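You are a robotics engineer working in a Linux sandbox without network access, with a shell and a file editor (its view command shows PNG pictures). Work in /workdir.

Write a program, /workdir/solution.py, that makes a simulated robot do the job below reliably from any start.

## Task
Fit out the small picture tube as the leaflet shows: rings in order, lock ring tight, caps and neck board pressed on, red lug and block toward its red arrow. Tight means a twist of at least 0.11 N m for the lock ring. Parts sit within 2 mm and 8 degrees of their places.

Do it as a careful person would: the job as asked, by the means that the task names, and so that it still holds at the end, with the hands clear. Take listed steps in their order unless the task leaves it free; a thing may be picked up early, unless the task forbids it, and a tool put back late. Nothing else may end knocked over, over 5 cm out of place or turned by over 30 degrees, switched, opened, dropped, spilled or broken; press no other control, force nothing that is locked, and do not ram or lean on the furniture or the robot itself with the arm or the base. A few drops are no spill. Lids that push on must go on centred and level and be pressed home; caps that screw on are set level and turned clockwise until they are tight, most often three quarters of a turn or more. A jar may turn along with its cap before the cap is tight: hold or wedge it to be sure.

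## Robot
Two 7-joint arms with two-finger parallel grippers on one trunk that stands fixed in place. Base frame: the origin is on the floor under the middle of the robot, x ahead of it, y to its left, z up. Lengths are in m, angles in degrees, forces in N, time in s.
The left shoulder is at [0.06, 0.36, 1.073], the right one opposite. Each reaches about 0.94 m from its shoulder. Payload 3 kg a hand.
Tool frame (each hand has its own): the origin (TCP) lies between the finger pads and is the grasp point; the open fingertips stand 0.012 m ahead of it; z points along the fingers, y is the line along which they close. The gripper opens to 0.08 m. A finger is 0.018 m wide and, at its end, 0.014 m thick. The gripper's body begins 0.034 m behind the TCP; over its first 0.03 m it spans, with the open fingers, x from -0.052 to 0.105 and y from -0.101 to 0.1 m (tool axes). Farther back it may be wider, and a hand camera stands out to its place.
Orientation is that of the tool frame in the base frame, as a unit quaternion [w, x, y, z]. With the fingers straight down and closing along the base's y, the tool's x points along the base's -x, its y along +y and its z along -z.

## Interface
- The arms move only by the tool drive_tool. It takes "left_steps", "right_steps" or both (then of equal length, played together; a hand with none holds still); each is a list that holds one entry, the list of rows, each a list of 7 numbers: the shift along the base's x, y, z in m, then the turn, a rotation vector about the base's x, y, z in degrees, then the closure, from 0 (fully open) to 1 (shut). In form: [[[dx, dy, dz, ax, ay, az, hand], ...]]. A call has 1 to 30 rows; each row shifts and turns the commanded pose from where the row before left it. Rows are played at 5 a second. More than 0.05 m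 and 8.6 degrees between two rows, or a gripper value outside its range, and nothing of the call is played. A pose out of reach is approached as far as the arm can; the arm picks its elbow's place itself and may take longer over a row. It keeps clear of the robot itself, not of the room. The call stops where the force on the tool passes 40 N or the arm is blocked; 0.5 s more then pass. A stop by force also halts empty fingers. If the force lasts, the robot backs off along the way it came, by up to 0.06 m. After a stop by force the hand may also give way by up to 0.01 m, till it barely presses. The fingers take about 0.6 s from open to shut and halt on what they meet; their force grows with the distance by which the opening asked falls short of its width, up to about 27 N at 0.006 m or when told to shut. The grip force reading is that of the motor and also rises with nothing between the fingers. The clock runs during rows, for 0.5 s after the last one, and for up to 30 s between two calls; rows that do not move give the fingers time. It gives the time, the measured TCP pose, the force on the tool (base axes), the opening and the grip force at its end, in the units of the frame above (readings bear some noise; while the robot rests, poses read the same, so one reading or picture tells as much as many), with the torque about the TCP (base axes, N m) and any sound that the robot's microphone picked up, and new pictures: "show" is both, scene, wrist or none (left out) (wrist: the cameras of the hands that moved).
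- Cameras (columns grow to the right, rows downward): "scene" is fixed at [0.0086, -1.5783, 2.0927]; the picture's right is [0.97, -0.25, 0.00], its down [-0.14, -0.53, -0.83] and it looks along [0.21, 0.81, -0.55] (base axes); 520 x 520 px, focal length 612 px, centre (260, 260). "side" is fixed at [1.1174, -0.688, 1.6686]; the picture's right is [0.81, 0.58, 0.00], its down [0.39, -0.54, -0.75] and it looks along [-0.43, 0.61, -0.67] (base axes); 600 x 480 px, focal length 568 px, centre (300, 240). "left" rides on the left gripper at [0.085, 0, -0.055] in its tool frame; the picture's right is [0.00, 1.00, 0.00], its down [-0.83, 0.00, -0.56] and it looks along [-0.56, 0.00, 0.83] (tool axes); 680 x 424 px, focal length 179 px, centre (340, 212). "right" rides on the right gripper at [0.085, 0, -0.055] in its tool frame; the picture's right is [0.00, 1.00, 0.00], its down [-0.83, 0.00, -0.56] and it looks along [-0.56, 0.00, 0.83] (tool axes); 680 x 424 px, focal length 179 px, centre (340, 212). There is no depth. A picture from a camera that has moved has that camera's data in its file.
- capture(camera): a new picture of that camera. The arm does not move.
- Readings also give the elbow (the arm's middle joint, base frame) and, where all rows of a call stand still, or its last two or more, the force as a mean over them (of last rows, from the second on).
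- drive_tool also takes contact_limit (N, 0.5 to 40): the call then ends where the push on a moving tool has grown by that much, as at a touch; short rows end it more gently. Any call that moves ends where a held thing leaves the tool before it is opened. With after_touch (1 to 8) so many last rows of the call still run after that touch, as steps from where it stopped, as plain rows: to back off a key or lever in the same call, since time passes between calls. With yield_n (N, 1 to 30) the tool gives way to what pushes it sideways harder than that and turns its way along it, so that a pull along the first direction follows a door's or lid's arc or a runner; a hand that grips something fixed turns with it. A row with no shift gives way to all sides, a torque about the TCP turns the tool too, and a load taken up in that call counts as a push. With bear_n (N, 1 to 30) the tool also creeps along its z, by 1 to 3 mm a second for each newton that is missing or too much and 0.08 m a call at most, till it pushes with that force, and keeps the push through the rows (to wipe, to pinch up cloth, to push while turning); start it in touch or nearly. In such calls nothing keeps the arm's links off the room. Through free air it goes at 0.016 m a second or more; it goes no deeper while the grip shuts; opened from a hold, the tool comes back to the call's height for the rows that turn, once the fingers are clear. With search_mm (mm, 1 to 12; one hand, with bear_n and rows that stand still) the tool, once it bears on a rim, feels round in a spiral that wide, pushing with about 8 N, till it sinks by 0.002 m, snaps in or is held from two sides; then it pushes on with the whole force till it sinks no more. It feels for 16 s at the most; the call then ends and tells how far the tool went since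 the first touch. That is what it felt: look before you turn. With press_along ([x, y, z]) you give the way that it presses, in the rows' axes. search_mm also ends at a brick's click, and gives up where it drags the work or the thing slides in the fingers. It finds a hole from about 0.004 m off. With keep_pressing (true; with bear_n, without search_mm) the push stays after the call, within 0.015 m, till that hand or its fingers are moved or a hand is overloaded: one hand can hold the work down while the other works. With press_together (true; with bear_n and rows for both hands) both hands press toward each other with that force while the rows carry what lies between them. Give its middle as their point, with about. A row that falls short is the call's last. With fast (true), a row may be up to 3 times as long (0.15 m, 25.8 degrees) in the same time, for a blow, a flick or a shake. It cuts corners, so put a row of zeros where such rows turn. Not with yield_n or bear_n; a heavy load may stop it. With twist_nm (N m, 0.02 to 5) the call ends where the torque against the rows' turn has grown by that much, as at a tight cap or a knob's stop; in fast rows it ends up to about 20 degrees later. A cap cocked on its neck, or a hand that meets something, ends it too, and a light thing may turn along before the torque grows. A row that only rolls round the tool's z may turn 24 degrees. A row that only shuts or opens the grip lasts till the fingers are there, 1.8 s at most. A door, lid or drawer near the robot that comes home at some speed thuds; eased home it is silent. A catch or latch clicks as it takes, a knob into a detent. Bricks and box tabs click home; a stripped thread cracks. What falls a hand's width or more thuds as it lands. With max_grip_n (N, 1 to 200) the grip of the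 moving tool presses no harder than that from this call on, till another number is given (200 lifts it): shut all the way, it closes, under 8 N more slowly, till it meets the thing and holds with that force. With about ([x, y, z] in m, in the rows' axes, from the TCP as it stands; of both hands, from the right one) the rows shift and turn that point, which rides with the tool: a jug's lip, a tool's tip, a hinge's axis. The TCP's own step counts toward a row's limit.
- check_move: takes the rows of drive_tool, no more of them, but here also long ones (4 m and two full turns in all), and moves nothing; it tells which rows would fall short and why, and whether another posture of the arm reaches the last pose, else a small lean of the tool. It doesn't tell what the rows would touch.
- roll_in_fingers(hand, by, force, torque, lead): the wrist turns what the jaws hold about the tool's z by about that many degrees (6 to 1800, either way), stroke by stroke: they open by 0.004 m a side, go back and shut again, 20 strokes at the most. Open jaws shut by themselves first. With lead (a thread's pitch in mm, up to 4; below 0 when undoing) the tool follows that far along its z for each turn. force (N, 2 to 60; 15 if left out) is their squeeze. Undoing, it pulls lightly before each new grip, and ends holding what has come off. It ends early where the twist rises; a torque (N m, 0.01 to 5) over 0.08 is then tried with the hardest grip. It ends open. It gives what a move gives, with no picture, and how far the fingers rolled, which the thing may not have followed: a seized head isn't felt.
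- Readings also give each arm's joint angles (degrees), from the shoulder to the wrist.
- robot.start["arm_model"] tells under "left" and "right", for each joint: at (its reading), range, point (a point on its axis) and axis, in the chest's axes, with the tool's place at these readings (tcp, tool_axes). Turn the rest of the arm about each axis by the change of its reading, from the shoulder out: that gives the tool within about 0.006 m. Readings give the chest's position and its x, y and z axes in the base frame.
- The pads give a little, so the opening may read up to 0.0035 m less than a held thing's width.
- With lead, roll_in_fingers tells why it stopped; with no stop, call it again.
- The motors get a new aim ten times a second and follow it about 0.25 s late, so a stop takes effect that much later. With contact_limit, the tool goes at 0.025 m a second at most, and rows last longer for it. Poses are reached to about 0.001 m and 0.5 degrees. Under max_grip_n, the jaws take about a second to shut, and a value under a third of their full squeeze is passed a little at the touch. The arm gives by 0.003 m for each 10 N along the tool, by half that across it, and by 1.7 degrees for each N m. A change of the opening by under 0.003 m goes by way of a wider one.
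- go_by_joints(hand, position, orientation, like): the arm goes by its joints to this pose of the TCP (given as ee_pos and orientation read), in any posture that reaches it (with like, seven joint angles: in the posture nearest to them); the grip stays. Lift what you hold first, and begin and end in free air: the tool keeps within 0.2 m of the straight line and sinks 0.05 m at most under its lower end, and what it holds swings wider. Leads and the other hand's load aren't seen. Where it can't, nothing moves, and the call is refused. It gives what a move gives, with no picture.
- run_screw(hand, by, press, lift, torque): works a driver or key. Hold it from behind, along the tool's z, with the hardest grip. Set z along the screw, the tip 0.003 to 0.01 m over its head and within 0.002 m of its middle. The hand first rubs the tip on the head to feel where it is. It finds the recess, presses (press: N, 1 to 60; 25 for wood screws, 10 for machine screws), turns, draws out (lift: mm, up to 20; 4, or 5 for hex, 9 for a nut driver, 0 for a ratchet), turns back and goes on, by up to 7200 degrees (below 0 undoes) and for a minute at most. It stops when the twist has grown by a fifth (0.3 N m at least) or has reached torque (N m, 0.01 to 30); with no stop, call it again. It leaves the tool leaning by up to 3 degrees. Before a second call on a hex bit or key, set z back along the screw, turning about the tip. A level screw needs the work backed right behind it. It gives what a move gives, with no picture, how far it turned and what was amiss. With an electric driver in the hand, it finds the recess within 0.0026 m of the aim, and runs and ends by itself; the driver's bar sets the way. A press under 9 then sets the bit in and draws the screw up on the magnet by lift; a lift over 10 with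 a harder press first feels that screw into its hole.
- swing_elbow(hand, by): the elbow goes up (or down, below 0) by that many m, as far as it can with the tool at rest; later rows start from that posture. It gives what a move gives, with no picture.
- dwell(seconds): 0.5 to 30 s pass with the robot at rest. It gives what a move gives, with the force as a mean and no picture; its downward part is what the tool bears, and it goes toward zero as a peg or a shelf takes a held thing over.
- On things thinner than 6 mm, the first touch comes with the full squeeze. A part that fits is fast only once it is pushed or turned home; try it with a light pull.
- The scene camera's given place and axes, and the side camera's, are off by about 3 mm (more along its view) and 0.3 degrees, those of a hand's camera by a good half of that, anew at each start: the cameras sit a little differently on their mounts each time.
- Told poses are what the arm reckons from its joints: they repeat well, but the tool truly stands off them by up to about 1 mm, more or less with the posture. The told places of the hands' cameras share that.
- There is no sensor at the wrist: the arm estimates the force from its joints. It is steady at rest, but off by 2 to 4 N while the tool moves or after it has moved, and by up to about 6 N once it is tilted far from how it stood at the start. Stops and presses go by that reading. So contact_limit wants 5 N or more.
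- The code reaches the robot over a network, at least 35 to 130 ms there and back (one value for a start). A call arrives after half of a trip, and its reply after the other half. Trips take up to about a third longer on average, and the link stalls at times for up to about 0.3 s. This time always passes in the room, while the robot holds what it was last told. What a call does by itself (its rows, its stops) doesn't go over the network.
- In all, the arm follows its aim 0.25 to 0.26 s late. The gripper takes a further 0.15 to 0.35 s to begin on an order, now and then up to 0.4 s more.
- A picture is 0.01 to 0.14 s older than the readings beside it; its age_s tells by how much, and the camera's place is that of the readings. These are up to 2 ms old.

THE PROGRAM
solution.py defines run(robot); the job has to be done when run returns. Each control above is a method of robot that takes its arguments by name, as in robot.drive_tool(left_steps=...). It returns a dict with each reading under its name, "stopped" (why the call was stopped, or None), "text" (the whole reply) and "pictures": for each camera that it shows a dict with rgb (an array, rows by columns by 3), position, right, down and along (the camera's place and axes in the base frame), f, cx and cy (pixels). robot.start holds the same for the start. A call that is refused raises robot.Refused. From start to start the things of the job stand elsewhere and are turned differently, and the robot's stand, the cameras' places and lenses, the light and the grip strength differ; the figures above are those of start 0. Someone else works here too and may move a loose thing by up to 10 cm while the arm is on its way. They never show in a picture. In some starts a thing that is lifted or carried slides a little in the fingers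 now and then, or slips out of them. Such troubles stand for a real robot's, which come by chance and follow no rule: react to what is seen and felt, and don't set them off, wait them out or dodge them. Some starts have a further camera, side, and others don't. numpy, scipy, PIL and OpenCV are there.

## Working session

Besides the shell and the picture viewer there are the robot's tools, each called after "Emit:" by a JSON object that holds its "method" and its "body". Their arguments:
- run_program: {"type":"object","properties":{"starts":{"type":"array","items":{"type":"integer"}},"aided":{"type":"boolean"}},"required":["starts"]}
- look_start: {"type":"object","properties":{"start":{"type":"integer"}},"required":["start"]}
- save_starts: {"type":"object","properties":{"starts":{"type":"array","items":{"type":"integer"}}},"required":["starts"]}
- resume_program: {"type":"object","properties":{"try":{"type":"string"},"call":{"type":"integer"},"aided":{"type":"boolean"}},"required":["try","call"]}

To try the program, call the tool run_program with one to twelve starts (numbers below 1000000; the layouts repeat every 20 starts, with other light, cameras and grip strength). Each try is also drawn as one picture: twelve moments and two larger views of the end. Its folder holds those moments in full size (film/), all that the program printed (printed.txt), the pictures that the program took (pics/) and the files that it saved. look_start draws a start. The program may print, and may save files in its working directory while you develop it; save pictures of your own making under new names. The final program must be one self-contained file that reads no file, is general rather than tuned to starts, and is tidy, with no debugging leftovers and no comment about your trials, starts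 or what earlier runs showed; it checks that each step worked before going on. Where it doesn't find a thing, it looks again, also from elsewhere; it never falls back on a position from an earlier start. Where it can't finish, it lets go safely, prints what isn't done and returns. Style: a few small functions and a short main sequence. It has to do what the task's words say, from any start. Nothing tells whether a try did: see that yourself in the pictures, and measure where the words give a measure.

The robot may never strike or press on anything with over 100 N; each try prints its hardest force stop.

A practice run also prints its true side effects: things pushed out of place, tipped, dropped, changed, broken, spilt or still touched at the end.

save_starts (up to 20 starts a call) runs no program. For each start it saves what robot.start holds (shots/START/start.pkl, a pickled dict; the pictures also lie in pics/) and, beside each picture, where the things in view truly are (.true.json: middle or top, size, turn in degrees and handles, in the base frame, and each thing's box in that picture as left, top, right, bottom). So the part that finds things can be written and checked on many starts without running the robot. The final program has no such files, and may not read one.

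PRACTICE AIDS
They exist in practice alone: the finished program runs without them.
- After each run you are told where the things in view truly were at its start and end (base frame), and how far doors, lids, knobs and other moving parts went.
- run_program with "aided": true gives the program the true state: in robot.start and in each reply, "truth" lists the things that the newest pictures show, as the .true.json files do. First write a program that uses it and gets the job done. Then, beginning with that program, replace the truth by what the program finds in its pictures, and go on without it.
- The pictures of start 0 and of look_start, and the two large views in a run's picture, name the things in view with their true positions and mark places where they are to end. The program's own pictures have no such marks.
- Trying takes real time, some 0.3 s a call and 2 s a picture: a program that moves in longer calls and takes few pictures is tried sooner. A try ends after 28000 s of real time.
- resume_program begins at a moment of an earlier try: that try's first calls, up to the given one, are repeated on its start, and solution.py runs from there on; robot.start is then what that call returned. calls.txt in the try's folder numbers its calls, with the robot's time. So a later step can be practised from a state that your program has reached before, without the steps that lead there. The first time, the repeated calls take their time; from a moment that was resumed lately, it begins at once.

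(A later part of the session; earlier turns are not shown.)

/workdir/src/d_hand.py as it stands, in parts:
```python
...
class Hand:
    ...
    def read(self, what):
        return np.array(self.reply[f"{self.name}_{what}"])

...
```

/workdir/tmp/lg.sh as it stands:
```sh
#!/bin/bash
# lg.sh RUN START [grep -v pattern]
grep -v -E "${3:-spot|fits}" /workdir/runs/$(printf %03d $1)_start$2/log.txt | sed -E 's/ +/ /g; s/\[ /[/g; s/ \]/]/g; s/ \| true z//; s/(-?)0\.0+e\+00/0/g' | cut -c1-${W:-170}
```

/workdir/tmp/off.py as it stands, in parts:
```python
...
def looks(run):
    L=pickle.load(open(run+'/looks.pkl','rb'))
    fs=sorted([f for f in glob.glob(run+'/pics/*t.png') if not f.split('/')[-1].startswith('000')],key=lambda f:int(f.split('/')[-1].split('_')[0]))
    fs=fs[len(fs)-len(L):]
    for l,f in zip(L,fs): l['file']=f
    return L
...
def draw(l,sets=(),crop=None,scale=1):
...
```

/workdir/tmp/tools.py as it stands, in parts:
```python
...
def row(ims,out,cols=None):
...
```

```bash
cd /workdir; W=190 tmp/lg.sh 22 33 | awk '/^\[2[3-9][0-9] |^\[3[0-9][0-9] |^\[4[0-7][0-9] /' | head -120
```

```text
[231 371] inhand [1.5207 0.3318 8.945] tilt 1 yaw 24 0.0147
[231 371] pin [-0.0014 0.0002] 0.36
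[235 374] >> l stopped in row 4 (left hand): touch [0.6718 0.0502 0.9981 -64.2117 -14.7638] [-0.3 1.7 0.5]
[235 374] down [-0. -0.0001 0.0099 0.132 0.2362] [-0.3 1.7 0.5]
[236 378] >> l the left tool went since the first touch: [-0.0007, 0.0005, -0.0018]|heard: snap|stopped in row 10 (left hand): it sank and bears again, or is held from two sides [0.6708 0.05
[236 378] pressed True [-0.001 0.0005 -0.001 0.1963 0.9112] [1.2 -0.9 0.1]
[238 381] ===== a cap
[238 381] way cap None right 0.7 [0.6751 -0.3213 0.9191 120. -44.] [0.4801 0.0374 0.9871 213.1562 -44.]
[249 397] fine cap [0.6768 -0.3248 0.9 34.6875 90.] 0.56 err [-0.2 -0.8] yaw 90 z 0.908 tilt 90
[255 403] mouth [np.float32(0.74472445), np.float32(0.35064393)]
[255 403] way cap cap to move right 5.8 [0.6798 -0.3227 0.9164 394.6875 -40.] [0.5073 -0.2298 0.9244 480. -40.]
[261 411] fine cap [0.6766 -0.3247 0.9 39.375 90.] 0.61 err [-0.4 -0.7] yaw -86 z 0.908 tilt 90
[265 416] >> r stopped in row 6 (right hand): touch [0.6802 -0.322 0.9254 39.0859 -40.1745] [2.5 0.4 1.5]
[266 417] >> r stopped in row 2 (right hand): touch [0.6799 -0.3221 0.9253 39.1658 -40.0011] [1.9 0.2 1.1]
[266 417] TROUBLE a cap the fingers came down on something
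[266 417] ===== a cap
[276 434] tube tube [0.5714 0.1642 0.9 -87.125 0.] 0.45 err [-0.6 -0.8] yaw -0 z 1.031 tilt 0
[276 434] way cap cap to move right 5.1 [0.6794 -0.3224 0.9164 399.375 -40.] [0.5073 -0.2298 0.9244 480. -40.]
[287 450] fine cap [0.6769 -0.3245 0.9 35.625 90.] 0.63 err [-0.1 -0.5] yaw -89 z 0.908 tilt 90
[291 454] >> r stopped in row 6 (right hand): touch [0.6811 -0.3221 0.9254 35.784 -39.7268] [2.6 0.4 -1.9]
[292 455] >> r stopped in row 2 (right hand): touch [0.6809 -0.3222 0.9252 35.6239 -39.7234] [1.6 0.1 -0.8]
[292 455] TROUBLE a cap the fingers came down on something
[292 455] ===== a cap
[302 469] tube tube [0.5719 0.1644 0.9 -87.25 0.] 0.45 err [-0.1 -0.6] yaw -0 z 1.031 tilt 0
[302 469] way cap cap to move right 6.3 [0.6798 -0.3224 0.9164 395.625 -40.] [0.5066 -0.2304 0.9244 495. -40.]
[313 487] fine cap [0.6769 -0.3244 0.9 34.2188 90.] 0.62 err [-0.1 -0.4] yaw 89 z 0.908 tilt 90
[316 491] >> r stopped in row 6 (right hand): touch [0.6803 -0.3224 0.9258 34.3671 -40.3676] [1.3 -0.7 0.9]
[317 492] >> r stopped in row 2 (right hand): touch [0.6804 -0.3225 0.9255 34.1178 -40.3397] [2.5 -0.2 1.9]
[317 492] TROUBLE a cap the fingers came down on something
[317 492] ===== a cap
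[327 505] tube tube [0.5717 0.1643 0.9 -87.0938 0.] 0.44 err [-0.3 -0.7] yaw -0 z 1.031 tilt 0
[327 505] way cap cap to move right 6.9 [0.6766 -0.3247 0.9164 394.2188 -40.] [0.5688 -0.2332 0.9244 375. -40.]
[338 520] fine cap [0.6765 -0.3246 0.9 37.0312 90.] 0.63 err [-0.5 -0.6] yaw -88 z 0.908 tilt 90
[341 524] >> r stopped in row 6 (right hand): touch [0.6766 -0.3247 0.9254 37.3827 -39.9616] [3.5 0.1 1.]
[342 525] >> r stopped in row 2 (right hand): touch [0.6768 -0.3247 0.9251 37.0076 -39.8054] [3.2 -0.2 0.5]
[342 525] TROUBLE a cap the fingers came down on something
[342 525] ===== a cap
[352 539] tube tube [0.5718 0.1645 0.9 -86.875 0.] 0.45 err [-0.2 -0.5] yaw 0 z 1.031 tilt 0
[352 539] way cap cap to move right 10.9 [0.6772 -0.3241 0.9172 397.0312 -20.] [0.5083 -0.2327 0.9252 525. -20.]
[363 553] fine cap [0.6769 -0.325 0.9 35.625 90.] 0.58 err [-0.1 -1.] yaw -89 z 0.908 tilt 90
[368 559] took [-0.0003 0.0002 -0.0001 0.0062 -0.1889] 0.015
[374 572] >> r stopped in row 6 (right hand): touch [0.5085 -0.2327 0.9247 165.0291 -20.1638] [0.6 1. 2.3]
[377 574] way cap None right 0.4 [0.5114 -0.2307 0.9276 405. -37.] [0.4808 0.0387 0.9876 213.125 -37.]
[385 586] fine cap [0.5094 -0.2332 0.908 -15. 90.] 0.54 err [0.4 -0.2] yaw 89 z 0.916 tilt 90
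[391 592] mouth [np.float32(0.33820856), np.float32(0.6902276)]
[391 592] way cap cap to move left 0.7 [0.5086 -0.233 0.9252 525. -20.] [0.5085 -0.2323 0.9252 495. -20.]
[402 609] fine cap [0.5096 -0.2332 0.908 -13.125 90.] 0.69 err [0.6 -0.2] yaw -89 z 0.916 tilt 90
[407 615] took [-0.0002 0. -0.0006 -0.2022 -0.2716] 0.015
[415 626] way cap None left 0.4 [0.509 -0.2329 0.9282 540. -15.] [0.4833 0.0405 0.9882 175.625 -15.]
[421 633] fine cap [0.5109 -0.2311 0.908 -47.3438 90.] 0.67 err [0.9 -0.1] yaw 89 z 0.916 tilt 90
[427 639] mouth [np.float32(0.3550088), np.float32(0.71154886)]
[427 639] way cap cap to tip left 1.8 [0.5078 -0.2277 0.9238 312.6562 20.] [0.5078 -0.2277 0.9238 312.6562 20.]
[435 653] fine cap [0.5091 -0.2306 0.908 -44.0625 90.] 0.70 err [-0.9 0.4] yaw -88 z 0.916 tilt 90
[440 659] took [0.0002 0. -0. -0.1549 -0.5817] 0.0151
[450 675] way cap None right 0.3 [0.5707 -0.2315 0.9279 405. -30.] [0.4816 0.0392 0.9879 213.125 -30.]
[461 692] top 1.0702212
[461 692] fine cap [0.5647 -0.231 0.908 0. 0.] 0.57 err [-0.3 -0.] yaw 72 z 0.916 tilt 0
[466 698] took [0.0003 -0.0004 -0.0004 -0.0659 -0.1621] 0.0148
[473 710] inhand [0.797 0.128 8.5282] tilt 1 yaw 63 0.0148
[473 710] pin [-0.0006 0.0019] 0.30
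[477 714] >> r stopped in row 4 (right hand): touch [0.4804 0.0407 0.9965 213.1256 -30.0517] [0.5 1.3 1.3]
[477 714] down [-0.0005 -0.0005 0.0086 0.0006 -0.0517] [0.5 1.3 1.3]
[478 717] >> r the right tool went since the first touch: [-0.0001, -0.0003, -0.002]|heard: snap|stopped in row 10 (right hand): it sank and bears again, or is held from two sides [0.4805 0.
[478 717] pressed True [-0.0004 -0.0004 -0.0014 0.1325 -0.7451] [-0.9 2.2 0.9]
```

```bash
cd /workdir; W=190 tmp/lg.sh 22 36 | awk '/^\[4[7-9][0-9] |^\[5[01][0-9] /' | head -50;  W=200 tmp/lg.sh 22 36 | awk '/^\[(7[0-7][0-9]|6[89][0-9]) /' | head -50
```

```text
[477 726] fine blue [0.7306 -0.0852 0.918 0. 0.] 0.52 err [0.6 -0.2] yaw 9 z 0.919 tilt 0
[481 730] >> l stopped in row 4 (left hand): touch [0.7268 -0.0871 0.9507 -160.9599 -39.9792] [0.4 0. -1.8]
[482 731] >> l stopped in row 3 (left hand): touch [0.7268 -0.0872 0.9506 -161.5278 -40.0493] [0.8 -2.1 -1.1]
[482 731] TROUBLE a blue ring the fingers came down on something
[482 731] ===== a blue ring
[492 747] tube tube [0.7674 0.1298 0.9 -81.6562 0.] 0.44 err [0.4 -0.2] yaw 0 z 1.031 tilt 0
[492 747] way blue None left 1.0 [0.7276 -0.0872 0.9269 213.5625 -40.] [0.7646 0.1276 1.1189 218.3438 -40.]
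[500 756] fine blue [0.7307 -0.0849 0.918 -11.4375 0.] 0.52 err [0.7 0.1] yaw -2 z 0.919 tilt 0
[509 765] stray blue [0.7305 -0.0852 0.9178 0. 0.] 0.59 err [0.5 -0.2] yaw 9 z 0.919 tilt 0
[514 773] took [0.0003 0.0006 0.0001 -0.1528 0.1632] 0.0409
[680 1060] [-0.4 2.2 1.4] 0.0413 [([0.767, 0.13, 1.111], 37.0), ([0.769, 0.126, 1.069], 25.0), ([0.767, 0.13, 1.031], -82.0)]
[682 1065] stroke -0.07
[688 1077] [-0.8 2.7 1.7] 0.0412 [([0.767, 0.13, 1.111], -54.0), ([0.769, 0.126, 1.069], 25.0), ([0.767, 0.13, 1.031], -82.0)]
[690 1081] stroke -0.00
[696 1093] [1. 2. 1.] 0.0412 [([0.767, 0.13, 1.11], -144.0), ([0.769, 0.126, 1.069], 25.0), ([0.767, 0.13, 1.031], -82.0)]
[698 1097] stroke -0.01
[704 1109] [-0.4 2.6 1.6] 0.0412 [([0.767, 0.13, 1.11], 125.0), ([0.769, 0.126, 1.07], 24.0), ([0.767, 0.13, 1.031], -82.0)]
[706 1113] stroke 0.02
[712 1125] [0.2 3.5 3.2] 0.0412 [([0.767, 0.13, 1.11], 35.0), ([0.769, 0.126, 1.07], 21.0), ([0.767, 0.13, 1.031], -82.0)]
[714 1129] stroke 0.17
[720 1141] [8.3 6.2 5.8] 0.0407 [([0.769, 0.13, 1.109], 33.0), ([0.771, 0.125, 1.069], 21.0), ([0.77, 0.13, 1.031], -82.0)]
[722 1146] stroke -0.02
[728 1158] [9.8 7. 11.1] 0.0218 [([0.769, 0.127, 1.109], 30.0), ([0.771, 0.122, 1.069], 24.0), ([0.769, 0.127, 1.031], -82.0)]
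[730 1163] stroke 0.06
[736 1175] [13.7 9.7 12.7] 0.0218 [([0.771, 0.126, 1.109], 26.0), ([0.773, 0.121, 1.07], 20.0), ([0.771, 0.126, 1.031], -84.0)]
[738 1180] stroke 0.19
[744 1192] [14.7 13.9 14.1] 0.0204 [([0.771, 0.125, 1.109], 27.0), ([0.773, 0.12, 1.069], 21.0), ([0.771, 0.125, 1.031], -84.0)]
[746 1197] stroke 0.16
[752 1209] [16.3 8.7 14.] 0.0218 [([0.771, 0.126, 1.109], 25.0), ([0.773, 0.121, 1.069], 19.0), ([0.772, 0.125, 1.031], -85.0)]
[754 1214] stroke 0.18
[760 1226] [16.4 7.7 13.6] 0.0217 [([0.772, 0.126, 1.109], 24.0), ([0.773, 0.121, 1.069], 19.0), ([0.772, 0.126, 1.031], -85.0)]
[762 1231] stroke 0.23
[766 1238] ===== turning the lug to the arrow
[774 1254] tube tube [0.7721 0.126 0.9 -84.7812 0.] 0.43 err [0.1 -0.] yaw 0 z 1.031 tilt 0
[779 1258] lug yoke [0.7721 0.126 1.022 -338.9062 0.] 0.96 err [-0.9 5.] yaw 1 z 1.069 tilt 0
```

```bash
cd /workdir; ls runs/022_start36 runs/022_start36/film; W=220 tmp/lg.sh 22 36 | grep -E "tightening|^\[[0-9]+ [0-9]+\] stop"; for d in runs/01[6-9]_* runs/02*; do f=$d/log.txt; [ -f $f ] && grep -q stroke $f && echo "$d: $(grep -E ' tightening [lr]' $f | head -1| sed -E 's/ +/ /g' | cut -c1-200)" && grep stroke $f | awk '{printf "%s ", $4}' && echo; done; cat tmp/off.py; cat tmp/tools.py
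```

```text
runs/022_start36:
calls.txt
film
film.png
joints.pkl
log.txt
looks.pkl
pics
printed.txt
solution.py

runs/022_start36/film:
00_0s.png
01_43s.png
02_93s.png
03_147s.png
04_208s.png
05_325s.png
06_456s.png
07_694s.png
08_812s.png
09_951s.png
10_1175s.png
11_1348s.png
[560 835] ===== tightening the lock ring
[578 861] tightening left 8.6 [0.7647 0.1304 1.122 -12. 45.] 90 [0.7695 0.0679 1.0312 -268.125 60.] 250
[588 882] stop [0.0006 -0. -0.0002 -0.2295 -0.3053] [0.1 0.5 -3.9]
runs/020_start0: [525 854] tightening left 8.3 [ 0.7402 0.0931 1.122 327.75 45. ] 80 [ 0.7272 0.0317 1.0312 75.5625 60. ] 0
-0.06 0.03 0.01 0.02 0.01 -0.02 0.06 -0.11 -0.01 0.03 -0.15 0.13 -0.02 0.22 
runs/020_start1: [517 827] tightening left 8.5 [ 0.7475 0.22 1.122 322.9375 45. ] 70 [ 0.7213 0.1633 1.0312 62.6875 60. ] 0
0.01 -0.05 -0.00 0.00 0.10 0.04 -0.00 0.02 0.05 -0.04 -0.06 -0.08 -0.03 0.00 -0.04 0.13 0.06 -0.01 0.15 0.03 0.08 0.10 0.11 0.10 0.05 0.08 0.04 0.18 0.13 0.23 
runs/020_start10: [496 741] tightening right 7.8 [ 0.5553 0.2126 1.122 117.0938 45. ] 80 [ 0.5692 0.2752 1.0338 -104.1875 50. ] 70
-0.00 0.03 -0.03 0.04 -0.00 0.02 0.02 0.01 0.05 -0.04 -0.00 0.02 0.02 0.00 0.17 0.29 
runs/020_start3: [473 709] tightening left 8.2 [ 0.6689 0.285 1.122 319.6562 45. ] 90 [ 0.675 0.2213 1.0338 93.6875 50. ] 230
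0.01 -0.02 0.00 0.07 -0.05 -0.03 -0.02 -0.01 0.05 -0.01 -0.02 -0.13 -0.02 -0.01 0.30 
runs/022_start27: [618 980] tightening left 7.9 [ 0.6839 0.2547 1.122 313.8438 45. ] 80 [ 0.6916 0.1909 1.0338 95.2812 50. ] 140
-0.01 -0.02 0.03 0.01 0.00 -0.01 -0.02 0.00 -0.02 0.01 0.02 0.01 0.00 -0.01 -0.00 0.11 0.03 -0.01 0.58 
runs/022_start33: [798 1177] tightening right 7.6 [ 0.573 0.1621 1.122 122.5938 45. ] 80 [ 0.5783 0.2261 1.0338 -96.3438 50. ] 70
0.07 0.02 -0.06 0.03 0.04 -0.01 0.04 0.04 -0.01 -0.02 0.01 -0.04 0.04 0.05 0.25 
runs/022_start36: [578 861] tightening left 8.6 [ 0.7647 0.1304 1.122 -12. 45. ] 90 [ 0.7695 0.0679 1.0312 -268.125 60. ] 250
0.02 -0.01 -0.01 -0.00 -0.03 -0.01 0.03 -0.02 -0.00 0.02 -0.07 -0.00 -0.01 0.02 0.17 -0.02 0.06 0.19 0.16 0.18 0.23 
import sys,pickle,glob,time,json; sys.path.insert(0,'/workdir/tmp')
from PIL import Image, ImageDraw
exec(''.join(l for f in sorted(glob.glob('/workdir/src/*.py')) for l in open(f) if '#dbg' not in l))
from tools import load,row,top,proj
np.set_printoptions(precision=4,suppress=True,linewidth=200)
NAMES = {"tube": "tube", "coil": "coil", "yoke": "yoke", "board": "neck", "cap": "cap", "grey": "spacer", "black": "lock", "purple": "magnet", "green": "magnet", "blue": "magnet"}
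def looks(run):
    L=pickle.load(open(run+'/looks.pkl','rb'))
    fs=sorted([f for f in glob.glob(run+'/pics/*t.png') if not f.split('/')[-1].startswith('000')],key=lambda f:int(f.split('/')[-1].split('_')[0]))
    fs=fs[len(fs)-len(L):]
    for l,f in zip(L,fs): l['file']=f
    return L
def mkview(l):
    return View(load(l['file']),l['place'],l['own'])
def draw(l,sets=(),crop=None,scale=1):
    c=load(l['file']); c['position']=l['place']
    im=Image.fromarray(c['rgb'])
    if crop is None: crop=(0,0,680,424)
    elif len(crop)==2:
        u,v=proj(c,np.array(crop[0])); r=crop[1]; crop=(int(u-r),int(v-r),int(u+r),int(v+r))
    im=im.crop(crop); im=im.resize((int(im.width*scale),int(im.height*scale)),Image.BICUBIC); d=ImageDraw.Draw(im)
    for P,col in zip(sets,['cyan','yellow','magenta','lime']*9):
        for u,v in (proj(c,P)-crop[:2])*scale: d.ellipse([u-1,v-1,u+1,v+1],fill=col)
    d.text((2,2),l['file'].split('/')[-3][4:]+' '+l['file'].split('/')[-1][:5]+' '+l['tag'],fill='yellow')
    return im
import json, numpy as np, cv2, glob
from PIL import Image, ImageDraw
def load(f):
    c=json.load(open(f[:-4]+'.json'))
    for k in ('position','right','down','along'): c[k]=np.array(c[k])
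    c['rgb']=np.array(Image.open(f).convert('RGB'))
    return c
def proj(c,P):
    d=np.asarray(P)-c['position']; z=d@c['along']
    return np.stack([c['cx']+c['f']*(d@c['right'])/z, c['cy']+c['f']*(d@c['down'])/z],-1)
def rect(c,o,u,v,ur,vr,s=4,tick=10,gain=1.0,off=0.5):
    """plane o+u*a+v*b, a,b in mm; v is up"""
    a=np.arange(ur[0],ur[1],1/s); b=np.arange(vr[1],vr[0],-1/s)
    P=np.array(o)+a[None,:,None]*np.array(u)/1000+b[:,None,None]*np.array(v)/1000
    q=(proj(c,P)-off).astype(np.float32)
    im=cv2.remap(c['rgb'],q[...,0],q[...,1],cv2.INTER_CUBIC)
    im=Image.fromarray(np.clip(im*gain,0,255).astype(np.uint8)); d=ImageDraw.Draw(im,'RGBA')
    for t in range(int(np.ceil(ur[0]/tick))*tick,int(ur[1]),tick):
        x=(t-ur[0])*s; d.line([x,0,x,im.height],fill=(0,255,255,60)); d.text((x+1,im.height-11),str(t),fill=(255,255,0))
    for t in range(int(np.ceil(vr[0]/tick))*tick,int(vr[1]),tick):
        y=(vr[1]-t)*s; d.line([0,y,im.width,y],fill=(0,255,255,60)); d.text((0,y-10),str(t),fill=(255,255,0))
    return im
def side(c,xy,ur,vr,**k):
    d=np.array(xy)-c['position'][:2]; d/=np.linalg.norm(d)
    return rect(c,[xy[0],xy[1],0],[d[1],-d[0],0],[0,0,1],ur,vr,**k)
def top(c,xyz,yaw,ur,vr,**k):
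    a=np.radians(yaw)
    return rect(c,xyz,[np.cos(a),np.sin(a),0],[-np.sin(a),np.cos(a),0],ur,vr,**k)
def row(ims,out,cols=None):
    cols=cols or len(ims)
    rows=[ims[i:i+cols] for i in range(0,len(ims),cols)]
    M=Image.new('RGB',(max(sum(i.width for i in r) for r in rows),sum(max(i.height for i in r) for r in rows))); y=0
    for r in rows:
        x=0
        for i in r: M.paste(i,(x,y)); x+=i.width
        y+=max(i.height for i in r)
    M.save(out)
```

```bash
cd /workdir; for r in "20 0" "20 1" "20 3" "20 10" "22 27" "22 33"; do echo "== $r"; W=200 tmp/lg.sh $r | awk '/ tightening [lr]/{f=1} /turning the lug/{f=0} f' | grep -vE "tightening|inhand" | paste - - - 2>/dev/null >/dev/null; W=200 tmp/lg.sh $r | awk '/ tightening [lr]/{f=1} /turning the lug/{f=0} f' | grep -E "stroke|\[\(" | sed -E 's/^\[[0-9]+ [0-9]+\] //' | paste - - | tail -n +10 | cut -c1-170; done
```

```text
== 20 0
== 20 1
stroke 0.15 [-0.7 4.7 0.2] 0.0414 [([0.75, 0.218, 1.109], -95.0), ([0.749, 0.213, 1.069], -5.0), ([0.75, 0.218, 1.031], 3.0)]	stroke 0.03 [2.8 5.2 -0.2] 0.0411 [([0.75, 0
stroke 0.08 [1.6 3.7 -0.9] 0.0414 [([0.75, 0.218, 1.109], -95.0), ([0.749, 0.213, 1.069], -4.0), ([0.75, 0.218, 1.031], 3.0)]	stroke 0.10 [-1.6 1.9 1.7] 0.0418 [([0.75, 0
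stroke 0.11 [-1. 1.5 1.5] 0.0422 [([0.75, 0.218, 1.109], -99.0), ([0.749, 0.213, 1.069], -7.0), ([0.75, 0.218, 1.031], 3.0)]	stroke 0.10 [-0.2 2.4 3.2] 0.0418 [([0.75, 0.
stroke 0.05 [3.5 1.3 1.3] 0.0422 [([0.75, 0.218, 1.109], -101.0), ([0.75, 0.213, 1.069], -8.0), ([0.75, 0.218, 1.031], 3.0)]	stroke 0.08 [1.8 1.2 3.4] 0.0422 [([0.75, 0.2
stroke 0.04 [2. 0.6 2.6] 0.0422 [([0.75, 0.218, 1.109], -102.0), ([0.75, 0.213, 1.069], -8.0), ([0.75, 0.218, 1.031], 3.0)]	stroke 0.18 [-0.9 0.1 1.7] 0.0422 [([0.75, 0.2
stroke 0.13 [-0.2 2.2 0.2] 0.0422 [([0.751, 0.218, 1.11], -111.0), ([0.75, 0.213, 1.07], -16.0), ([0.751, 0.218, 1.031], 3.0)]	stroke 0.23 [-2.7 1.2 2.5] 0.0422 [([0.751,
== 20 3
== 20 10
== 22 27
[-3. 0.4 1.5] 0.0412 [([0.686, 0.253, 1.112], -143.0), ([0.688, 0.248, 1.069], 27.0), ([0.685, 0.253, 1.031], 174.0)]	stroke 0.01
[-2.8 -0.4 1.2] 0.0418 [([0.685, 0.253, 1.111], 136.0), ([0.688, 0.248, 1.069], 27.0), ([0.685, 0.253, 1.031], 174.0)]	stroke 0.02
[-3.3 2.4 2.9] 0.0422 [([0.686, 0.253, 1.111], 57.0), ([0.688, 0.249, 1.069], 27.0), ([0.685, 0.253, 1.031], 174.0)]	stroke 0.01
[-3.2 0.7 2.2] 0.0412 [([0.685, 0.253, 1.11], -23.0), ([0.688, 0.248, 1.069], 27.0), ([0.685, 0.253, 1.031], 174.0)]	stroke 0.00
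[-2.5 -0.8 1.3] 0.0418 [([0.686, 0.253, 1.11], -103.0), ([0.688, 0.248, 1.069], 27.0), ([0.685, 0.253, 1.031], 174.0)]	stroke -0.01
[-2.7 -0.6 3.] 0.042 [([0.686, 0.253, 1.109], 177.0), ([0.688, 0.248, 1.069], 27.0), ([0.685, 0.253, 1.031], 174.0)]	stroke -0.00
[2.6 -0.3 3.7] 0.041 [([0.685, 0.253, 1.109], 127.0), ([0.688, 0.248, 1.069], 26.0), ([0.686, 0.253, 1.031], 174.0)]	stroke 0.11
[4.1 2.8 3.] 0.0412 [([0.686, 0.253, 1.109], 126.0), ([0.688, 0.248, 1.069], 26.0), ([0.686, 0.253, 1.031], 174.0)]	stroke 0.03
[2.3 1.2 4.8] 0.0412 [([0.686, 0.253, 1.109], 125.0), ([0.688, 0.248, 1.069], 26.0), ([0.686, 0.253, 1.031], 174.0)]	stroke -0.01
[-1.6 -1.8 13.5] 0.0412 [([0.687, 0.253, 1.11], 110.0), ([0.689, 0.249, 1.07], 18.0), ([0.687, 0.253, 1.031], 174.0)]	stroke 0.58
== 22 33
[-0.3 2.7 3.9] 0.0413 [([0.571, 0.164, 1.111], -119.0), ([0.57, 0.169, 1.069], -165.0), ([0.571, 0.164, 1.031], -87.0)]	stroke -0.02
[-1.1 1.6 3.6] 0.0423 [([0.571, 0.164, 1.111], 161.0), ([0.57, 0.169, 1.069], -165.0), ([0.571, 0.164, 1.031], -87.0)]	stroke 0.01
[-0.9 2. 3.3] 0.0416 [([0.572, 0.164, 1.11], 81.0), ([0.57, 0.169, 1.069], -165.0), ([0.571, 0.164, 1.031], -87.0)]	stroke -0.04
[-0.8 2.4 2.7] 0.0412 [([0.572, 0.165, 1.11], 0.0), ([0.57, 0.169, 1.07], -165.0), ([0.571, 0.164, 1.031], -87.0)]	stroke 0.04
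[-0.2 0.6 4.1] 0.0421 [([0.571, 0.164, 1.109], -80.0), ([0.57, 0.169, 1.069], -165.0), ([0.571, 0.164, 1.031], -87.0)]	stroke 0.05
[0.2 2.5 4.1] 0.0419 [([0.571, 0.164, 1.11], -144.0), ([0.569, 0.169, 1.07], -170.0), ([0.571, 0.164, 1.031], -87.0)]	stroke 0.25
```

```bash
cd /workdir; cat > tmp/v1.py <<'E'
exec(open('/workdir/tmp/off.py').read())
L=looks('runs/022_start36')
ims=[draw(l,crop=(170,60,510,424),scale=1.3) for l in L if l['call'] in range(710,745)]
row(ims[:4],'tmp/o.png',2)
print([l['call'] for l in L if l['call'] in range(710,745)])
E
python3 tmp/v1.py
```

```text
[712, 720, 728, 736, 744]
```

View /workdir/tmp/o.png

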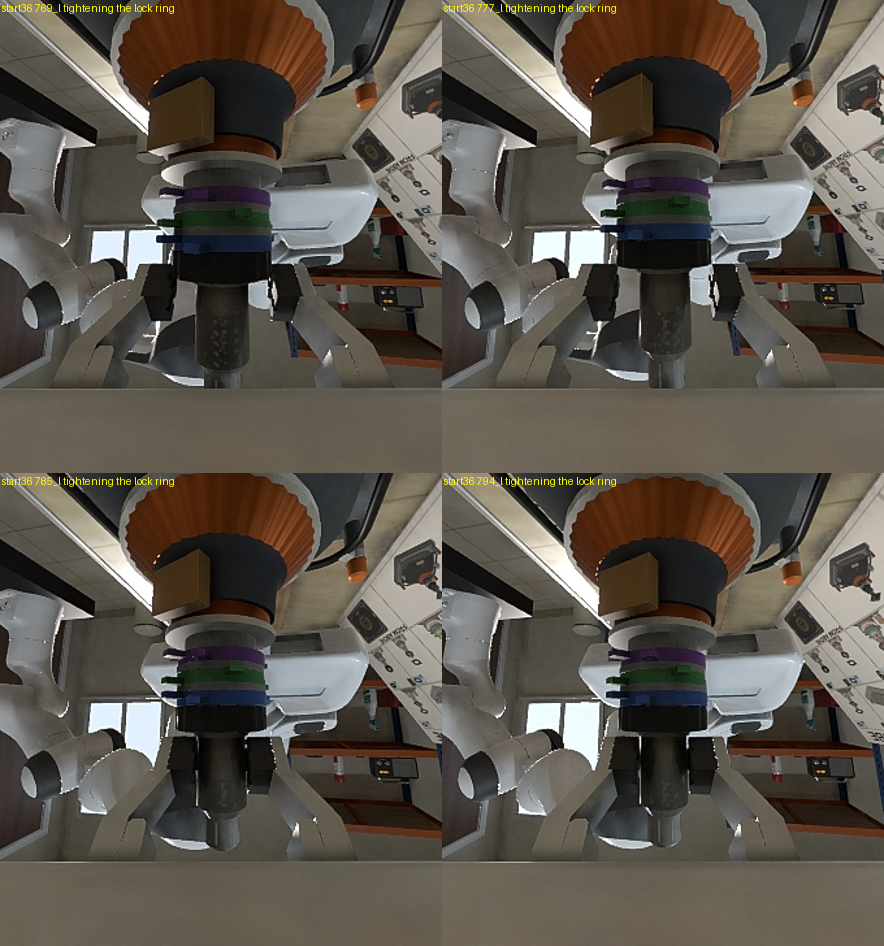

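```bash
cd /workdir; ls dev runs; grep -l twist_nm runs/*/solution.py dev/* 2>/dev/null; grep -h -B8 -A12 twist_nm $(grep -l twist_nm runs/*/solution.py | tail -1) | head -90
```

```text
dev:
base.py
debug.py
drop.py
e1.py
e10.py
e2.py
e3.py
e4.py
e5.py
e6.py
e7.py
e8.py
e9.py
m1.py
m2.py

runs:
002_start1
003_start2
004_start2
005_start2
006_start2
007_start2
008_start2
009_start2
010_start2
011_start2
012_start2
013_start15
013_start2
013_start3
013_start9
016_start0
016_start1
016_start11
016_start15
016_start16
016_start3
016_start7
016_start9
017_start0
017_start11
017_start15
017_start2
017_start3
017_start9
018_start1
018_start11
018_start2
018_start9
019_start1
019_start2
020_start0
020_start1
020_start10
020_start16
020_start3
020_start7
021_start13
021_start15
021_start18
021_start4
022_start20
022_start21
022_start27
022_start33
022_start36
022_start37
```

```bash
cd /workdir; grep -c twist runs/0[01]*/solution.py | grep -v ":0" | head -20; grep -n "twist" dev/e*.py dev/m*.py | head -20; for r in 009 010 011 012; do echo == $r; tail -30 runs/${r}_start2/printed.txt | cut -c1-220; done
```

```text
runs/018_start1/solution.py:8
runs/018_start11/solution.py:8
runs/018_start2/solution.py:8
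runs/018_start9/solution.py:8
runs/019_start1/solution.py:8
runs/019_start2/solution.py:8
== 009
  >> ["stopped in row 6 (right hand): the force on the tool changed by as much as was asked; the commanded pose now lies on the row's line, as far along as the tool go"]
down t 417.9 p [0.535, 0.1306, 1.1131] [230.  -40.5  -0.1] F [-1.4, 0.6, 1.0] T [-0.32, -0.36, -0.19] gap 0.0405
ring t 428.4 p [0.4592, -0.1543, 0.9267] [209.9 -39.8   0.1] F [-1.0, 0.7, 1.4] T [-0.02, -0.2, -0.1] gap 0.0378
  >> ["stopped in row 5 (right hand): the force on the tool changed by as much as was asked; the commanded pose now lies on the row's line, as far along as the tool go"]
  >> ["stopped in row 5 (right hand): the force on the tool changed by as much as was asked; the commanded pose now lies on the row's line, as far along as the tool go"]
down t 441.4 p [0.5355, 0.1303, 1.1242] [229.8 -39.9  -0. ] F [-5.1, -1.6, 1.5] T [-0.14, -0.26, -0.16] gap 0.0381
    small yoke [0.533, 0.134, 1.069] -87.0 0 [1.022, 1.117]
    magnet ring [0.537, 0.135, 1.081] 10.0 0 [1.08, 1.083]
    magnet ring [0.537, 0.134, 1.084] 28.0 0 [1.083, 1.086]
    spacer ring [0.537, 0.134, 1.087] -64.0 0 [1.086, 1.089]
    magnet ring [0.538, 0.135, 1.09] 10.0 0 [1.088, 1.092]
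    magnet ring [0.538, 0.134, 1.093] 30.0 0 [1.091, 1.095]
    spacer ring [0.537, 0.134, 1.096] -61.0 0 [1.094, 1.098]
    magnet ring [0.538, 0.135, 1.099] 11.0 0 [1.097, 1.101]
    magnet ring [0.538, 0.135, 1.112] 26.0 23 [1.097, 1.126]
    lock ring [0.599, -0.219, 0.923] -90.0 0 [0.918, 0.929]
lock t 453.0 p [0.5959, -0.2221, 0.9342] [210.4 -45.    0.2] F [-2.9, 1.3, 1.9] T [-0.16, -0.25, -0.12] gap 0.0417
   z 1.1360 cmd 1.1361 [-2.0, 1.6, 2.5]
   z 1.1344 cmd 1.1346 [-2.8, 1.6, 1.9]
   z 1.1326 cmd 1.1331 [-2.4, 1.9, 1.9]
   z 1.1315 cmd 1.1316 [-2.4, 1.8, 1.9]
   z 1.1299 cmd 1.1301 [-2.5, 1.5, 1.6]
   z 1.1282 cmd 1.1286 [-1.9, 1.0, 1.3]
   z 1.1272 cmd 1.1271 [-2.5, 0.1, 1.1]
   z 1.1255 cmd 1.1256 [-2.1, -0.7, 2.3]
   z 1.1255 cmd 1.1241 [-1.3, -1.0, 3.3]
   z 1.1254 cmd 1.1226 [-2.4, -0.3, 7.0]
   z 1.1254 cmd 1.1211 [-1.1, -0.7, 8.5]
    small yoke [0.533, 0.134, 1.069] -87.0 0 [1.022, 1.117]
    lock ring [0.538, 0.135, 1.115] -70.0 0 [1.11, 1.121]
== 010
s6 z 1.1134 t 590.3 p [0.5347, 0.131, 1.1219] [243.9 -45.5  -0.3] F [3.5, 5.4, 18.7] T [-0.08, -0.54, -0.14] gap 0.042
s6 z 1.1134 t 593.1 p [0.534, 0.1319, 1.1219] [213.6 -45.5  -0.6] F [1.7, 0.8, 21.7] T [-0.2, -0.33, -0.28] gap 0.042
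s6 z 1.1135 t 595.8 p [0.5335, 0.1331, 1.122] [183.6 -45.3  -0.6] F [-0.4, 0.2, 20.5] T [-0.32, -0.1, -0.3] gap 0.042
    small yoke [0.53, 0.134, 1.069] -92.0 0 [1.021, 1.117]
    lock ring [0.535, 0.134, 1.112] 64.0 0 [1.106, 1.118]
s7 z 1.1121 t 608.1 p [0.5349, 0.1318, 1.1206] [243.8 -45.5  -0.4] F [2.9, 5.6, 20.3] T [-0.07, -0.43, -0.24] gap 0.042
s7 z 1.1120 t 610.9 p [0.5344, 0.1322, 1.1205] [213.8 -45.5  -0.4] F [4.8, 2.1, 21.1] T [-0.06, -0.42, -0.18] gap 0.042
s7 z 1.1116 t 613.6 p [0.5341, 0.1335, 1.1201] [183.7 -45.2  -0.6] F [-0.2, -0.9, 20.5] T [-0.22, -0.21, 0.03] gap 0.042
    small yoke [0.53, 0.134, 1.069] -93.0 0 [1.021, 1.117]
    lock ring [0.535, 0.134, 1.111] -26.0 0 [1.106, 1.117]
s8 z 1.1097 t 625.8 p [0.5345, 0.1309, 1.1182] [244.  -45.5  -0.3] F [1.0, 3.9, 20.7] T [-0.21, -0.5, -0.38] gap 0.042
s8 z 1.1097 t 628.5 p [0.5335, 0.1319, 1.1182] [213.8 -45.4  -0.4] F [2.3, 2.3, 23.1] T [-0.02, -0.36, -0.24] gap 0.042
s8 z 1.1097 t 631.2 p [0.5335, 0.1331, 1.1182] [183.3 -45.2  -1. ] F [-0.7, 0.9, 20.0] T [-0.21, -0.11, -0.21] gap 0.042
    small yoke [0.53, 0.134, 1.069] -93.0 0 [1.021, 1.117]
    lock ring [0.535, 0.134, 1.111] -116.0 0 [1.105, 1.116]
s9 z 1.1078 t 643.7 p [0.5348, 0.1316, 1.1163] [243.8 -45.7  -0.1] F [4.5, 5.4, 22.5] T [-0.08, -0.29, -0.3] gap 0.042
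s9 z 1.1076 t 646.4 p [0.534, 0.1322, 1.1161] [213.8 -45.5  -0.4] F [1.4, 0.8, 22.1] T [-0.09, -0.41, -0.23] gap 0.042
s9 z 1.1077 t 649.1 p [0.5338, 0.133, 1.1162] [183.2 -45.2  -0.9] F [-0.8, 0.2, 20.9] T [-0.26, -0.22, -0.21] gap 0.042
    small yoke [0.53, 0.134, 1.069] -93.0 0 [1.021, 1.117]
    lock ring [0.535, 0.134, 1.11] 154.0 0 [1.105, 1.116]
s10 z 1.1063 t 662.1 p [0.5347, 0.1317, 1.1148] [243.8 -45.7  -0.1] F [3.9, 6.0, 23.8] T [-0.21, -0.39, -0.32] gap 0.042
s10 z 1.1062 t 664.9 p [0.5345, 0.1323, 1.1147] [214.  -45.6  -0.1] F [2.4, 1.5, 24.9] T [-0.19, -0.26, -0.2] gap 0.042
s10 z 1.1064 t 667.6 p [0.5339, 0.1331, 1.1149] [183.8 -45.4  -0.6] F [2.6, -0.2, 25.6] T [-0.46, -0.18, -0.23] gap 0.042
    small yoke [0.53, 0.134, 1.069] -93.0 0 [1.021, 1.117]
    lock ring [0.535, 0.134, 1.11] 64.0 0 [1.104, 1.116]
s11 z 1.1041 t 680.1 p [0.5348, 0.1314, 1.1125] [244.3 -45.9  -0.4] F [4.0, 5.9, 23.8] T [-0.09, -0.18, -0.34] gap 0.042
s11 z 1.1037 t 682.9 p [0.534, 0.132, 1.1121] [214.3 -45.7  -0.5] F [2.7, 0.7, 24.1] T [-0.19, -0.24, -0.22] gap 0.042
s11 z 1.1037 t 685.6 p [0.5336, 0.133, 1.1122] [184.1 -45.5  -0.7] F [3.1, -1.0, 25.4] T [-0.29, -0.08, -0.19] gap 0.042
    small yoke [0.53, 0.134, 1.069] -93.0 0 [1.021, 1.117]
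    lock ring [0.535, 0.134, 1.109] -26.0 0 [1.104, 1.115]
== 011
shut t 730.2 p [0.5352, 0.1312, 1.1223] [-73.9 -44.3  -1. ] F [-0.6, -1.8, 0.6] T [-0.09, -0.49, -0.26] gap 0.0405
s1 z 1.1135 t 733.3 p [0.5345, 0.1305, 1.122] [272.1 -45.1  -0.6] F [7.2, 0.8, 15.7] T [-0.05, -0.28, -0.11] gap 0.0405
s1 z 1.1137 t 735.7 p [0.5338, 0.1305, 1.1222] [257.  -45.2  -0.4] F [6.6, 0.2, 14.8] T [-0.17, -0.32, -0.2] gap 0.0405
    small yoke [0.532, 0.138, 1.069] -154.0 0 [1.021, 1.117]
    lock ring [0.534, 0.134, 1.109] -146.0 0 [1.103, 1.115]
s1 z 1.1137 t 738.1 p [0.533, 0.1306, 1.1222] [241.8 -45.4  -0.4] F [7.9, 0.7, 16.5] T [-0.14, -0.48, -0.18] gap 0.0405
s1 z 1.1136 t 740.4 p [0.5324, 0.1309, 1.1221] [227.  -45.2  -0.4] F [8.1, -0.8, 16.9] T [-0.18, -0.32, -0.3] gap 0.0405
    small yoke [0.534, 0.139, 1.069] 177.0 0 [1.021, 1.117]
    lock ring [0.534, 0.134, 1.109] -176.0 0 [1.103, 1.115]
s1 z 1.1137 t 742.9 p [0.5319, 0.1317, 1.1222] [212.  -45.2  -0.5] F [7.7, -0.9, 18.5] T [-0.26, -0.33, -0.09] gap 0.0405
s1 z 1.1141 t 745.2 p [0.5313, 0.1324, 1.1226] [196.7 -45.2  -0.7] F [8.7, -1.6, 18.4] T [-0.02, -0.26, -0.16] gap 0.0405
    small yoke [0.537, 0.138, 1.069] 148.0 0 [1.021, 1.117]
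    lock ring [0.534, 0.134, 1.109] 154.0 0 [1.103, 1.115]
[157.1, -52.4, -85.5, 110.8, -98.3, 68.5, -98.0]
  >> ['right hand out of reach, approached as far as the arm can: row 1 (row 1: joint 1, 2, 7 at its end (1 is at the shoulder); short by 0.001 m and 8.0 degrees)']
  >> ['right hand out of reach, approached as far as the arm can: row 1 (row 1: joint 1, 2, 7 at its end (1 is at the shoulder); short by 0.001 m and 8.0 degrees)']
shut t 759.2 p [0.534, 0.1309, 1.1224] [-73.4 -44.3  -0.8] F [1.8, 1.6, 0.6] T [-0.14, -0.18, -0.25] gap 0.0408
s2 z 1.1136 t 762.3 p [0.5334, 0.1307, 1.1221] [272.2 -45.   -0.6] F [8.9, 2.3, 10.7] T [0.0, -0.27, -0.3] gap 0.0408
s2 z 1.1136 t 764.6 p [0.5326, 0.1307, 1.1221] [257.1 -45.1  -0.5] F [9.7, 3.6, 11.6] T [-0.23, -0.24, -0.1] gap 0.0408
    small yoke [0.537, 0.136, 1.069] 118.0 0 [1.021, 1.117]
    lock ring [0.533, 0.133, 1.109] 123.0 0 [1.103, 1.115]
s2 z 1.1134 t 767.1 p [0.532, 0.131, 1.1219] [242.3 -45.   -0.4] F [9.9, 1.2, 11.9] T [-0.2, -0.36, -0.12] gap 0.0408
s2 z 1.1134 t 769.4 p [0.5315, 0.1311, 1.1219] [227.  -44.8  -0.5] F [10.0, 2.1, 13.0] T [-0.28, -0.15, -0.17] gap 0.0408
    small yoke [0.538, 0.133, 1.069] 88.0 0 [1.021, 1.117]
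    lock ring [0.532, 0.133, 1.109] 93.0 0 [1.103, 1.115]
s2 z 1.1134 t 771.9 p [0.531, 0.1315, 1.1219] [211.8 -45.   -0.7] F [10.0, 0.8, 13.0] T [-0.16, -0.29, -0.3] gap 0.0408
s2 z 1.1138 t 774.2 p [0.5306, 0.1322, 1.1223] [196.7 -44.8  -0.8] F [10.5, -0.1, 14.8] T [-0.24, -0.32, -0.13] gap 0.0408
    small yoke [0.537, 0.131, 1.069] 58.0 0 [1.021, 1.117]
    lock ring [0.532, 0.133, 1.109] 63.0 0 [1.103, 1.115]
[157.1, -52.2, -85.5, 110.8, -97.7, 68.4, -98.1]
== 012
turn t 751.2 LF [2.3, 5.1, -0.1] LT [-0.09, -0.31, -0.35] RF [7.8, 1.5, 1.6] RT [-0.27, -0.23, 0.09] yoke -132.0 lock -146.0 rel -14.0 []
open t 754.7 LF [-0.5, 1.9, 0.7] LT [-0.07, -0.2, -0.25] RF [-1.3, 1.2, 0.7] RT [-0.23, -0.1, -0.21] yoke -130.0 lock -144.0 rel -14.0 []
shut t 762.3 LF [-1.3, 1.5, 0.9] LT [-0.01, -0.31, -0.27] RF [-4.0, 2.7, 0.3] RT [-0.3, -0.21, -0.26] yoke -130.0 lock -143.0 rel -13.0 []
turn t 764.9 LF [5.3, 3.6, 1.1] LT [-0.06, -0.43, -0.32] RF [-1.4, 4.2, 2.2] RT [-0.31, -0.15, 0.38] yoke -133.0 lock -147.0 rel -14.0 []
turn t 767.5 LF [9.4, 6.8, 1.1] LT [-0.03, -0.39, -0.29] RF [-4.7, -0.4, 0.8] RT [-0.09, -0.11, 0.59] yoke -137.0 lock -153.0 rel -16.0 []
turn t 770.1 LF [4.6, 2.2, 0.8] LT [-0.09, -0.33, -0.27] RF [1.1, 4.7, 1.7] RT [-0.26, -0.1, 0.33] yoke -134.0 lock -151.0 rel -17.0 []
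turn t 772.8 LF [5.8, 3.3, 1.4] LT [-0.01, -0.56, -0.27] RF [1.7, 0.8, 1.8] RT [0.58, -0.31, 0.42] yoke -138.0 lock -155.0 rel -17.0 []
turn t 775.4 LF [6.9, 6.3, 1.1] LT [-0.02, -0.55, -0.29] RF [-0.3, -4.2, 3.5] RT [0.76, -0.75, 0.83] yoke -141.0 lock -159.0 rel -18.0 []
turn t 778.8 LF [0.3, 5.6, 1.5] LT [-0.03, -0.31, -0.29] RF [-2.3, -9.8, 3.3] RT [1.29, -1.38, 0.35] yoke -138.0 lock -157.0 rel -19.0 []
open t 781.9 LF [-4.4, 0.8, 2.6] LT [-0.02, -0.26, -0.36] RF [-4.6, -1.4, 0.0] RT [0.01, -0.36, -0.11] yoke -135.0 lock -154.0 rel -19.0 []
shut t 789.5 LF [-1.4, -1.8, 2.8] LT [-0.08, -0.18, -0.23] RF [-6.3, 3.5, 3.6] RT [-0.18, -0.12, -0.21] yoke -131.0 lock -150.0 rel -19.0 []
turn t 792.1 LF [4.4, 2.3, 1.5] LT [0.13, -0.27, -0.18] RF [-0.8, 6.0, 3.9] RT [-0.36, -0.34, 0.17] yoke -134.0 lock -154.0 rel -20.0 []
turn t 794.7 LF [5.1, 2.4, 0.8] LT [0.01, -0.42, -0.35] RF [-0.7, 3.5, 3.7] RT [-0.15, -0.2, 0.31] yoke -136.0 lock -156.0 rel -20.0 []
turn t 798.0 LF [1.7, 1.9, 1.5] LT [0.21, -0.43, -0.37] RF [1.8, 1.9, 2.1] RT [0.58, -0.53, 0.2] yoke -135.0 lock -155.0 rel -20.0 []
turn t 800.6 LF [4.4, 5.2, 0.8] LT [-0.09, -0.26, -0.27] RF [1.8, -1.4, 3.1] RT [0.6, -0.74, 0.28] yoke -138.0 lock -158.0 rel -20.0 []
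turn t 803.2 LF [1.1, 5.0, 0.2] LT [-0.05, -0.4, -0.12] RF [1.6, -4.0, 6.6] RT [0.61, -1.4, 0.0] yoke -138.0 lock -159.0 rel -21.0 []
turn t 806.3 LF [-3.1, 3.4, 0.4] LT [0.05, -0.25, -0.18] RF [8.2, -2.6, 19.1] RT [-0.25, -0.7, -0.05] yoke -137.0 lock -158.0 rel -21.0 []
open t 809.9 LF [-4.4, 1.3, 1.0] LT [-0.03, -0.24, -0.43] RF [-1.9, 2.7, 0.3] RT [-0.27, -0.22, -0.29] yoke -135.0 lock -157.0 rel -22.0 []
shut t 817.5 LF [-0.9, -1.4, 2.1] LT [-0.18, -0.36, -0.49] RF [-5.6, 4.2, -0.1] RT [-0.13, -0.22, -0.15] yoke -131.0 lock -152.0 rel -21.0 []
    small picture tube [0.526, 0.127, 1.031] -87.0 0 [0.9, 1.162]
    small yoke [0.523, 0.13, 1.069] -137.0 0 [1.021, 1.117]
    magnet ring [0.526, 0.127, 1.081] -40.0 0 [1.08, 1.083]
    magnet ring [0.526, 0.127, 1.084] -22.0 0 [1.083, 1.086]
    spacer ring [0.526, 0.127, 1.087] -114.0 0 [1.086, 1.089]
    magnet ring [0.526, 0.127, 1.09] -33.0 0 [1.089, 1.092]
    magnet ring [0.526, 0.127, 1.093] -14.0 0 [1.092, 1.095]
    spacer ring [0.526, 0.127, 1.096] -110.0 0 [1.095, 1.098]
    magnet ring [0.526, 0.127, 1.099] -23.0 0 [1.097, 1.101]
    magnet ring [0.526, 0.127, 1.102] -18.0 0 [1.1, 1.104]
    lock ring [0.526, 0.127, 1.109] -158.0 0 [1.103, 1.115]
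```

```bash
cd /workdir; cat tmp/k1.py | head -50; W=260 tmp/lg.sh 22 21 | awk '/leant/{c++} c<3' | tail -14
```

```text
exec(open('/workdir/tmp/off.py').read())
def fk(model,q,chest=np.array([0,0,1.073])):
    P=np.array(model['point'],float); A=np.array(model['axis'],float); T=np.array(model['tcp'],float)
    for i in range(7):
        R=Rotation.from_rotvec(A[i]*(q[i]-model['at'][i]),degrees=True); o=P[i].copy()
        P[i+1:]=R.apply(P[i+1:]-o)+o if i<6 else P[i+1:]; A[i+1:]=R.apply(A[i+1:]) if i<6 else A[i+1:]; T=R.apply(T-o)+o
    return P+chest,A,T+chest
if __name__=='__main__':
  for s in (1,2):
    S=pickle.load(open(f'shots/{s}/start.pkl','rb'))
    J=pickle.load(open(f'runs/019_start{s}/joints.pkl','rb'))
    E=[]
    for c,name,pose,q,el in J:
        if pose[2]>1.15: continue
        h=Hand.__new__(Hand); h.side=1 if name=='left' else -1; h.shoulder=np.array([0.06,0.36*h.side,1.073])
        P,A,T=fk(S['arm_model'][name],q)
        F=h.forearm(pose[None])[0]
        fw=unit(P[4]-P[3])
        E.append([c,np.linalg.norm(T-pose[:3]),*(F[0]-P[4]),*(F[1]-(P[4]-0.075*A[5])),*(F[3]-(P[4]-0.2*fw)),q[5],q[0],q[2]])
    E=np.array(E); print(s,len(E)); print('mean',E.mean(0)); print('sd',E.std(0)); print('max',abs(E).max(0))
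    for e in E[np.argsort(-np.linalg.norm(E[:,5:8],axis=1))[:40:5]]: print(e)
[89 163] pressed True [0.0014 0.0005 -0. -0.6554 -0.5377] [0.5 -1.4 0.1]
[91 165] ===== a cap
[91 165] way cap None left 0.5 [0.596 -0.02 0.9196 165. -37.] [0.8584 0.3189 0.9876 182.5312 -37.]
[102 191] top 0.98720735
[102 191] fine cap [0.5983 -0.0201 0.9 0. 0.] 0.72 err [0.3 0.9] yaw 30 z 0.908 tilt 0
[107 198] took [-0.0002 -0.0007 0.0006 0.149 0.0801] 0.0149
[114 208] inhand [0.5589 1.1061 7.9927] tilt 2 yaw -14 0.0149
[114 208] pin [-0.0003 -0.0008] 0.33
[118 213] >> l the left forearm leant on something, up to 12 N|stopped in row 4 (left hand): touch [0.8595 0.318 0.9943 -178.0498 -37.2002] [7.4 5.4 -4.9]
[118 213] TROUBLE a cap the arm touched something
[118 213] ===== a cap
[119 214] >> l the left forearm leant on something, up to 17 N [0.8595 0.3181 0.9953 -177.9142 -36.9773] [8.3 6.2 -3.2]
[119 214] TROUBLE a cap the arm touched something
[119 214] ===== a cap
```

```bash
cd /workdir; ls runs/022_start21/film runs/022_start21/pics | tail -22; grep -n -i "leant" runs/*/log.txt | cut -c1-200 | awk -F: '{print $1}' | uniq -c
```

```text
043_left.json
043_left.png
047_left.json
047_left.png
059_left.json
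059_left.png
066_left.json
066_left.png
077_left.json
077_left.png
087_right.json
087_right.png
090_right.json
090_right.png
103_right.json
103_right.png
122_left.json
122_left.png
125_left.json
125_left.png
139_left.json
139_left.png
      7 runs/017_start11/log.txt
      6 runs/022_start21/log.txt
```

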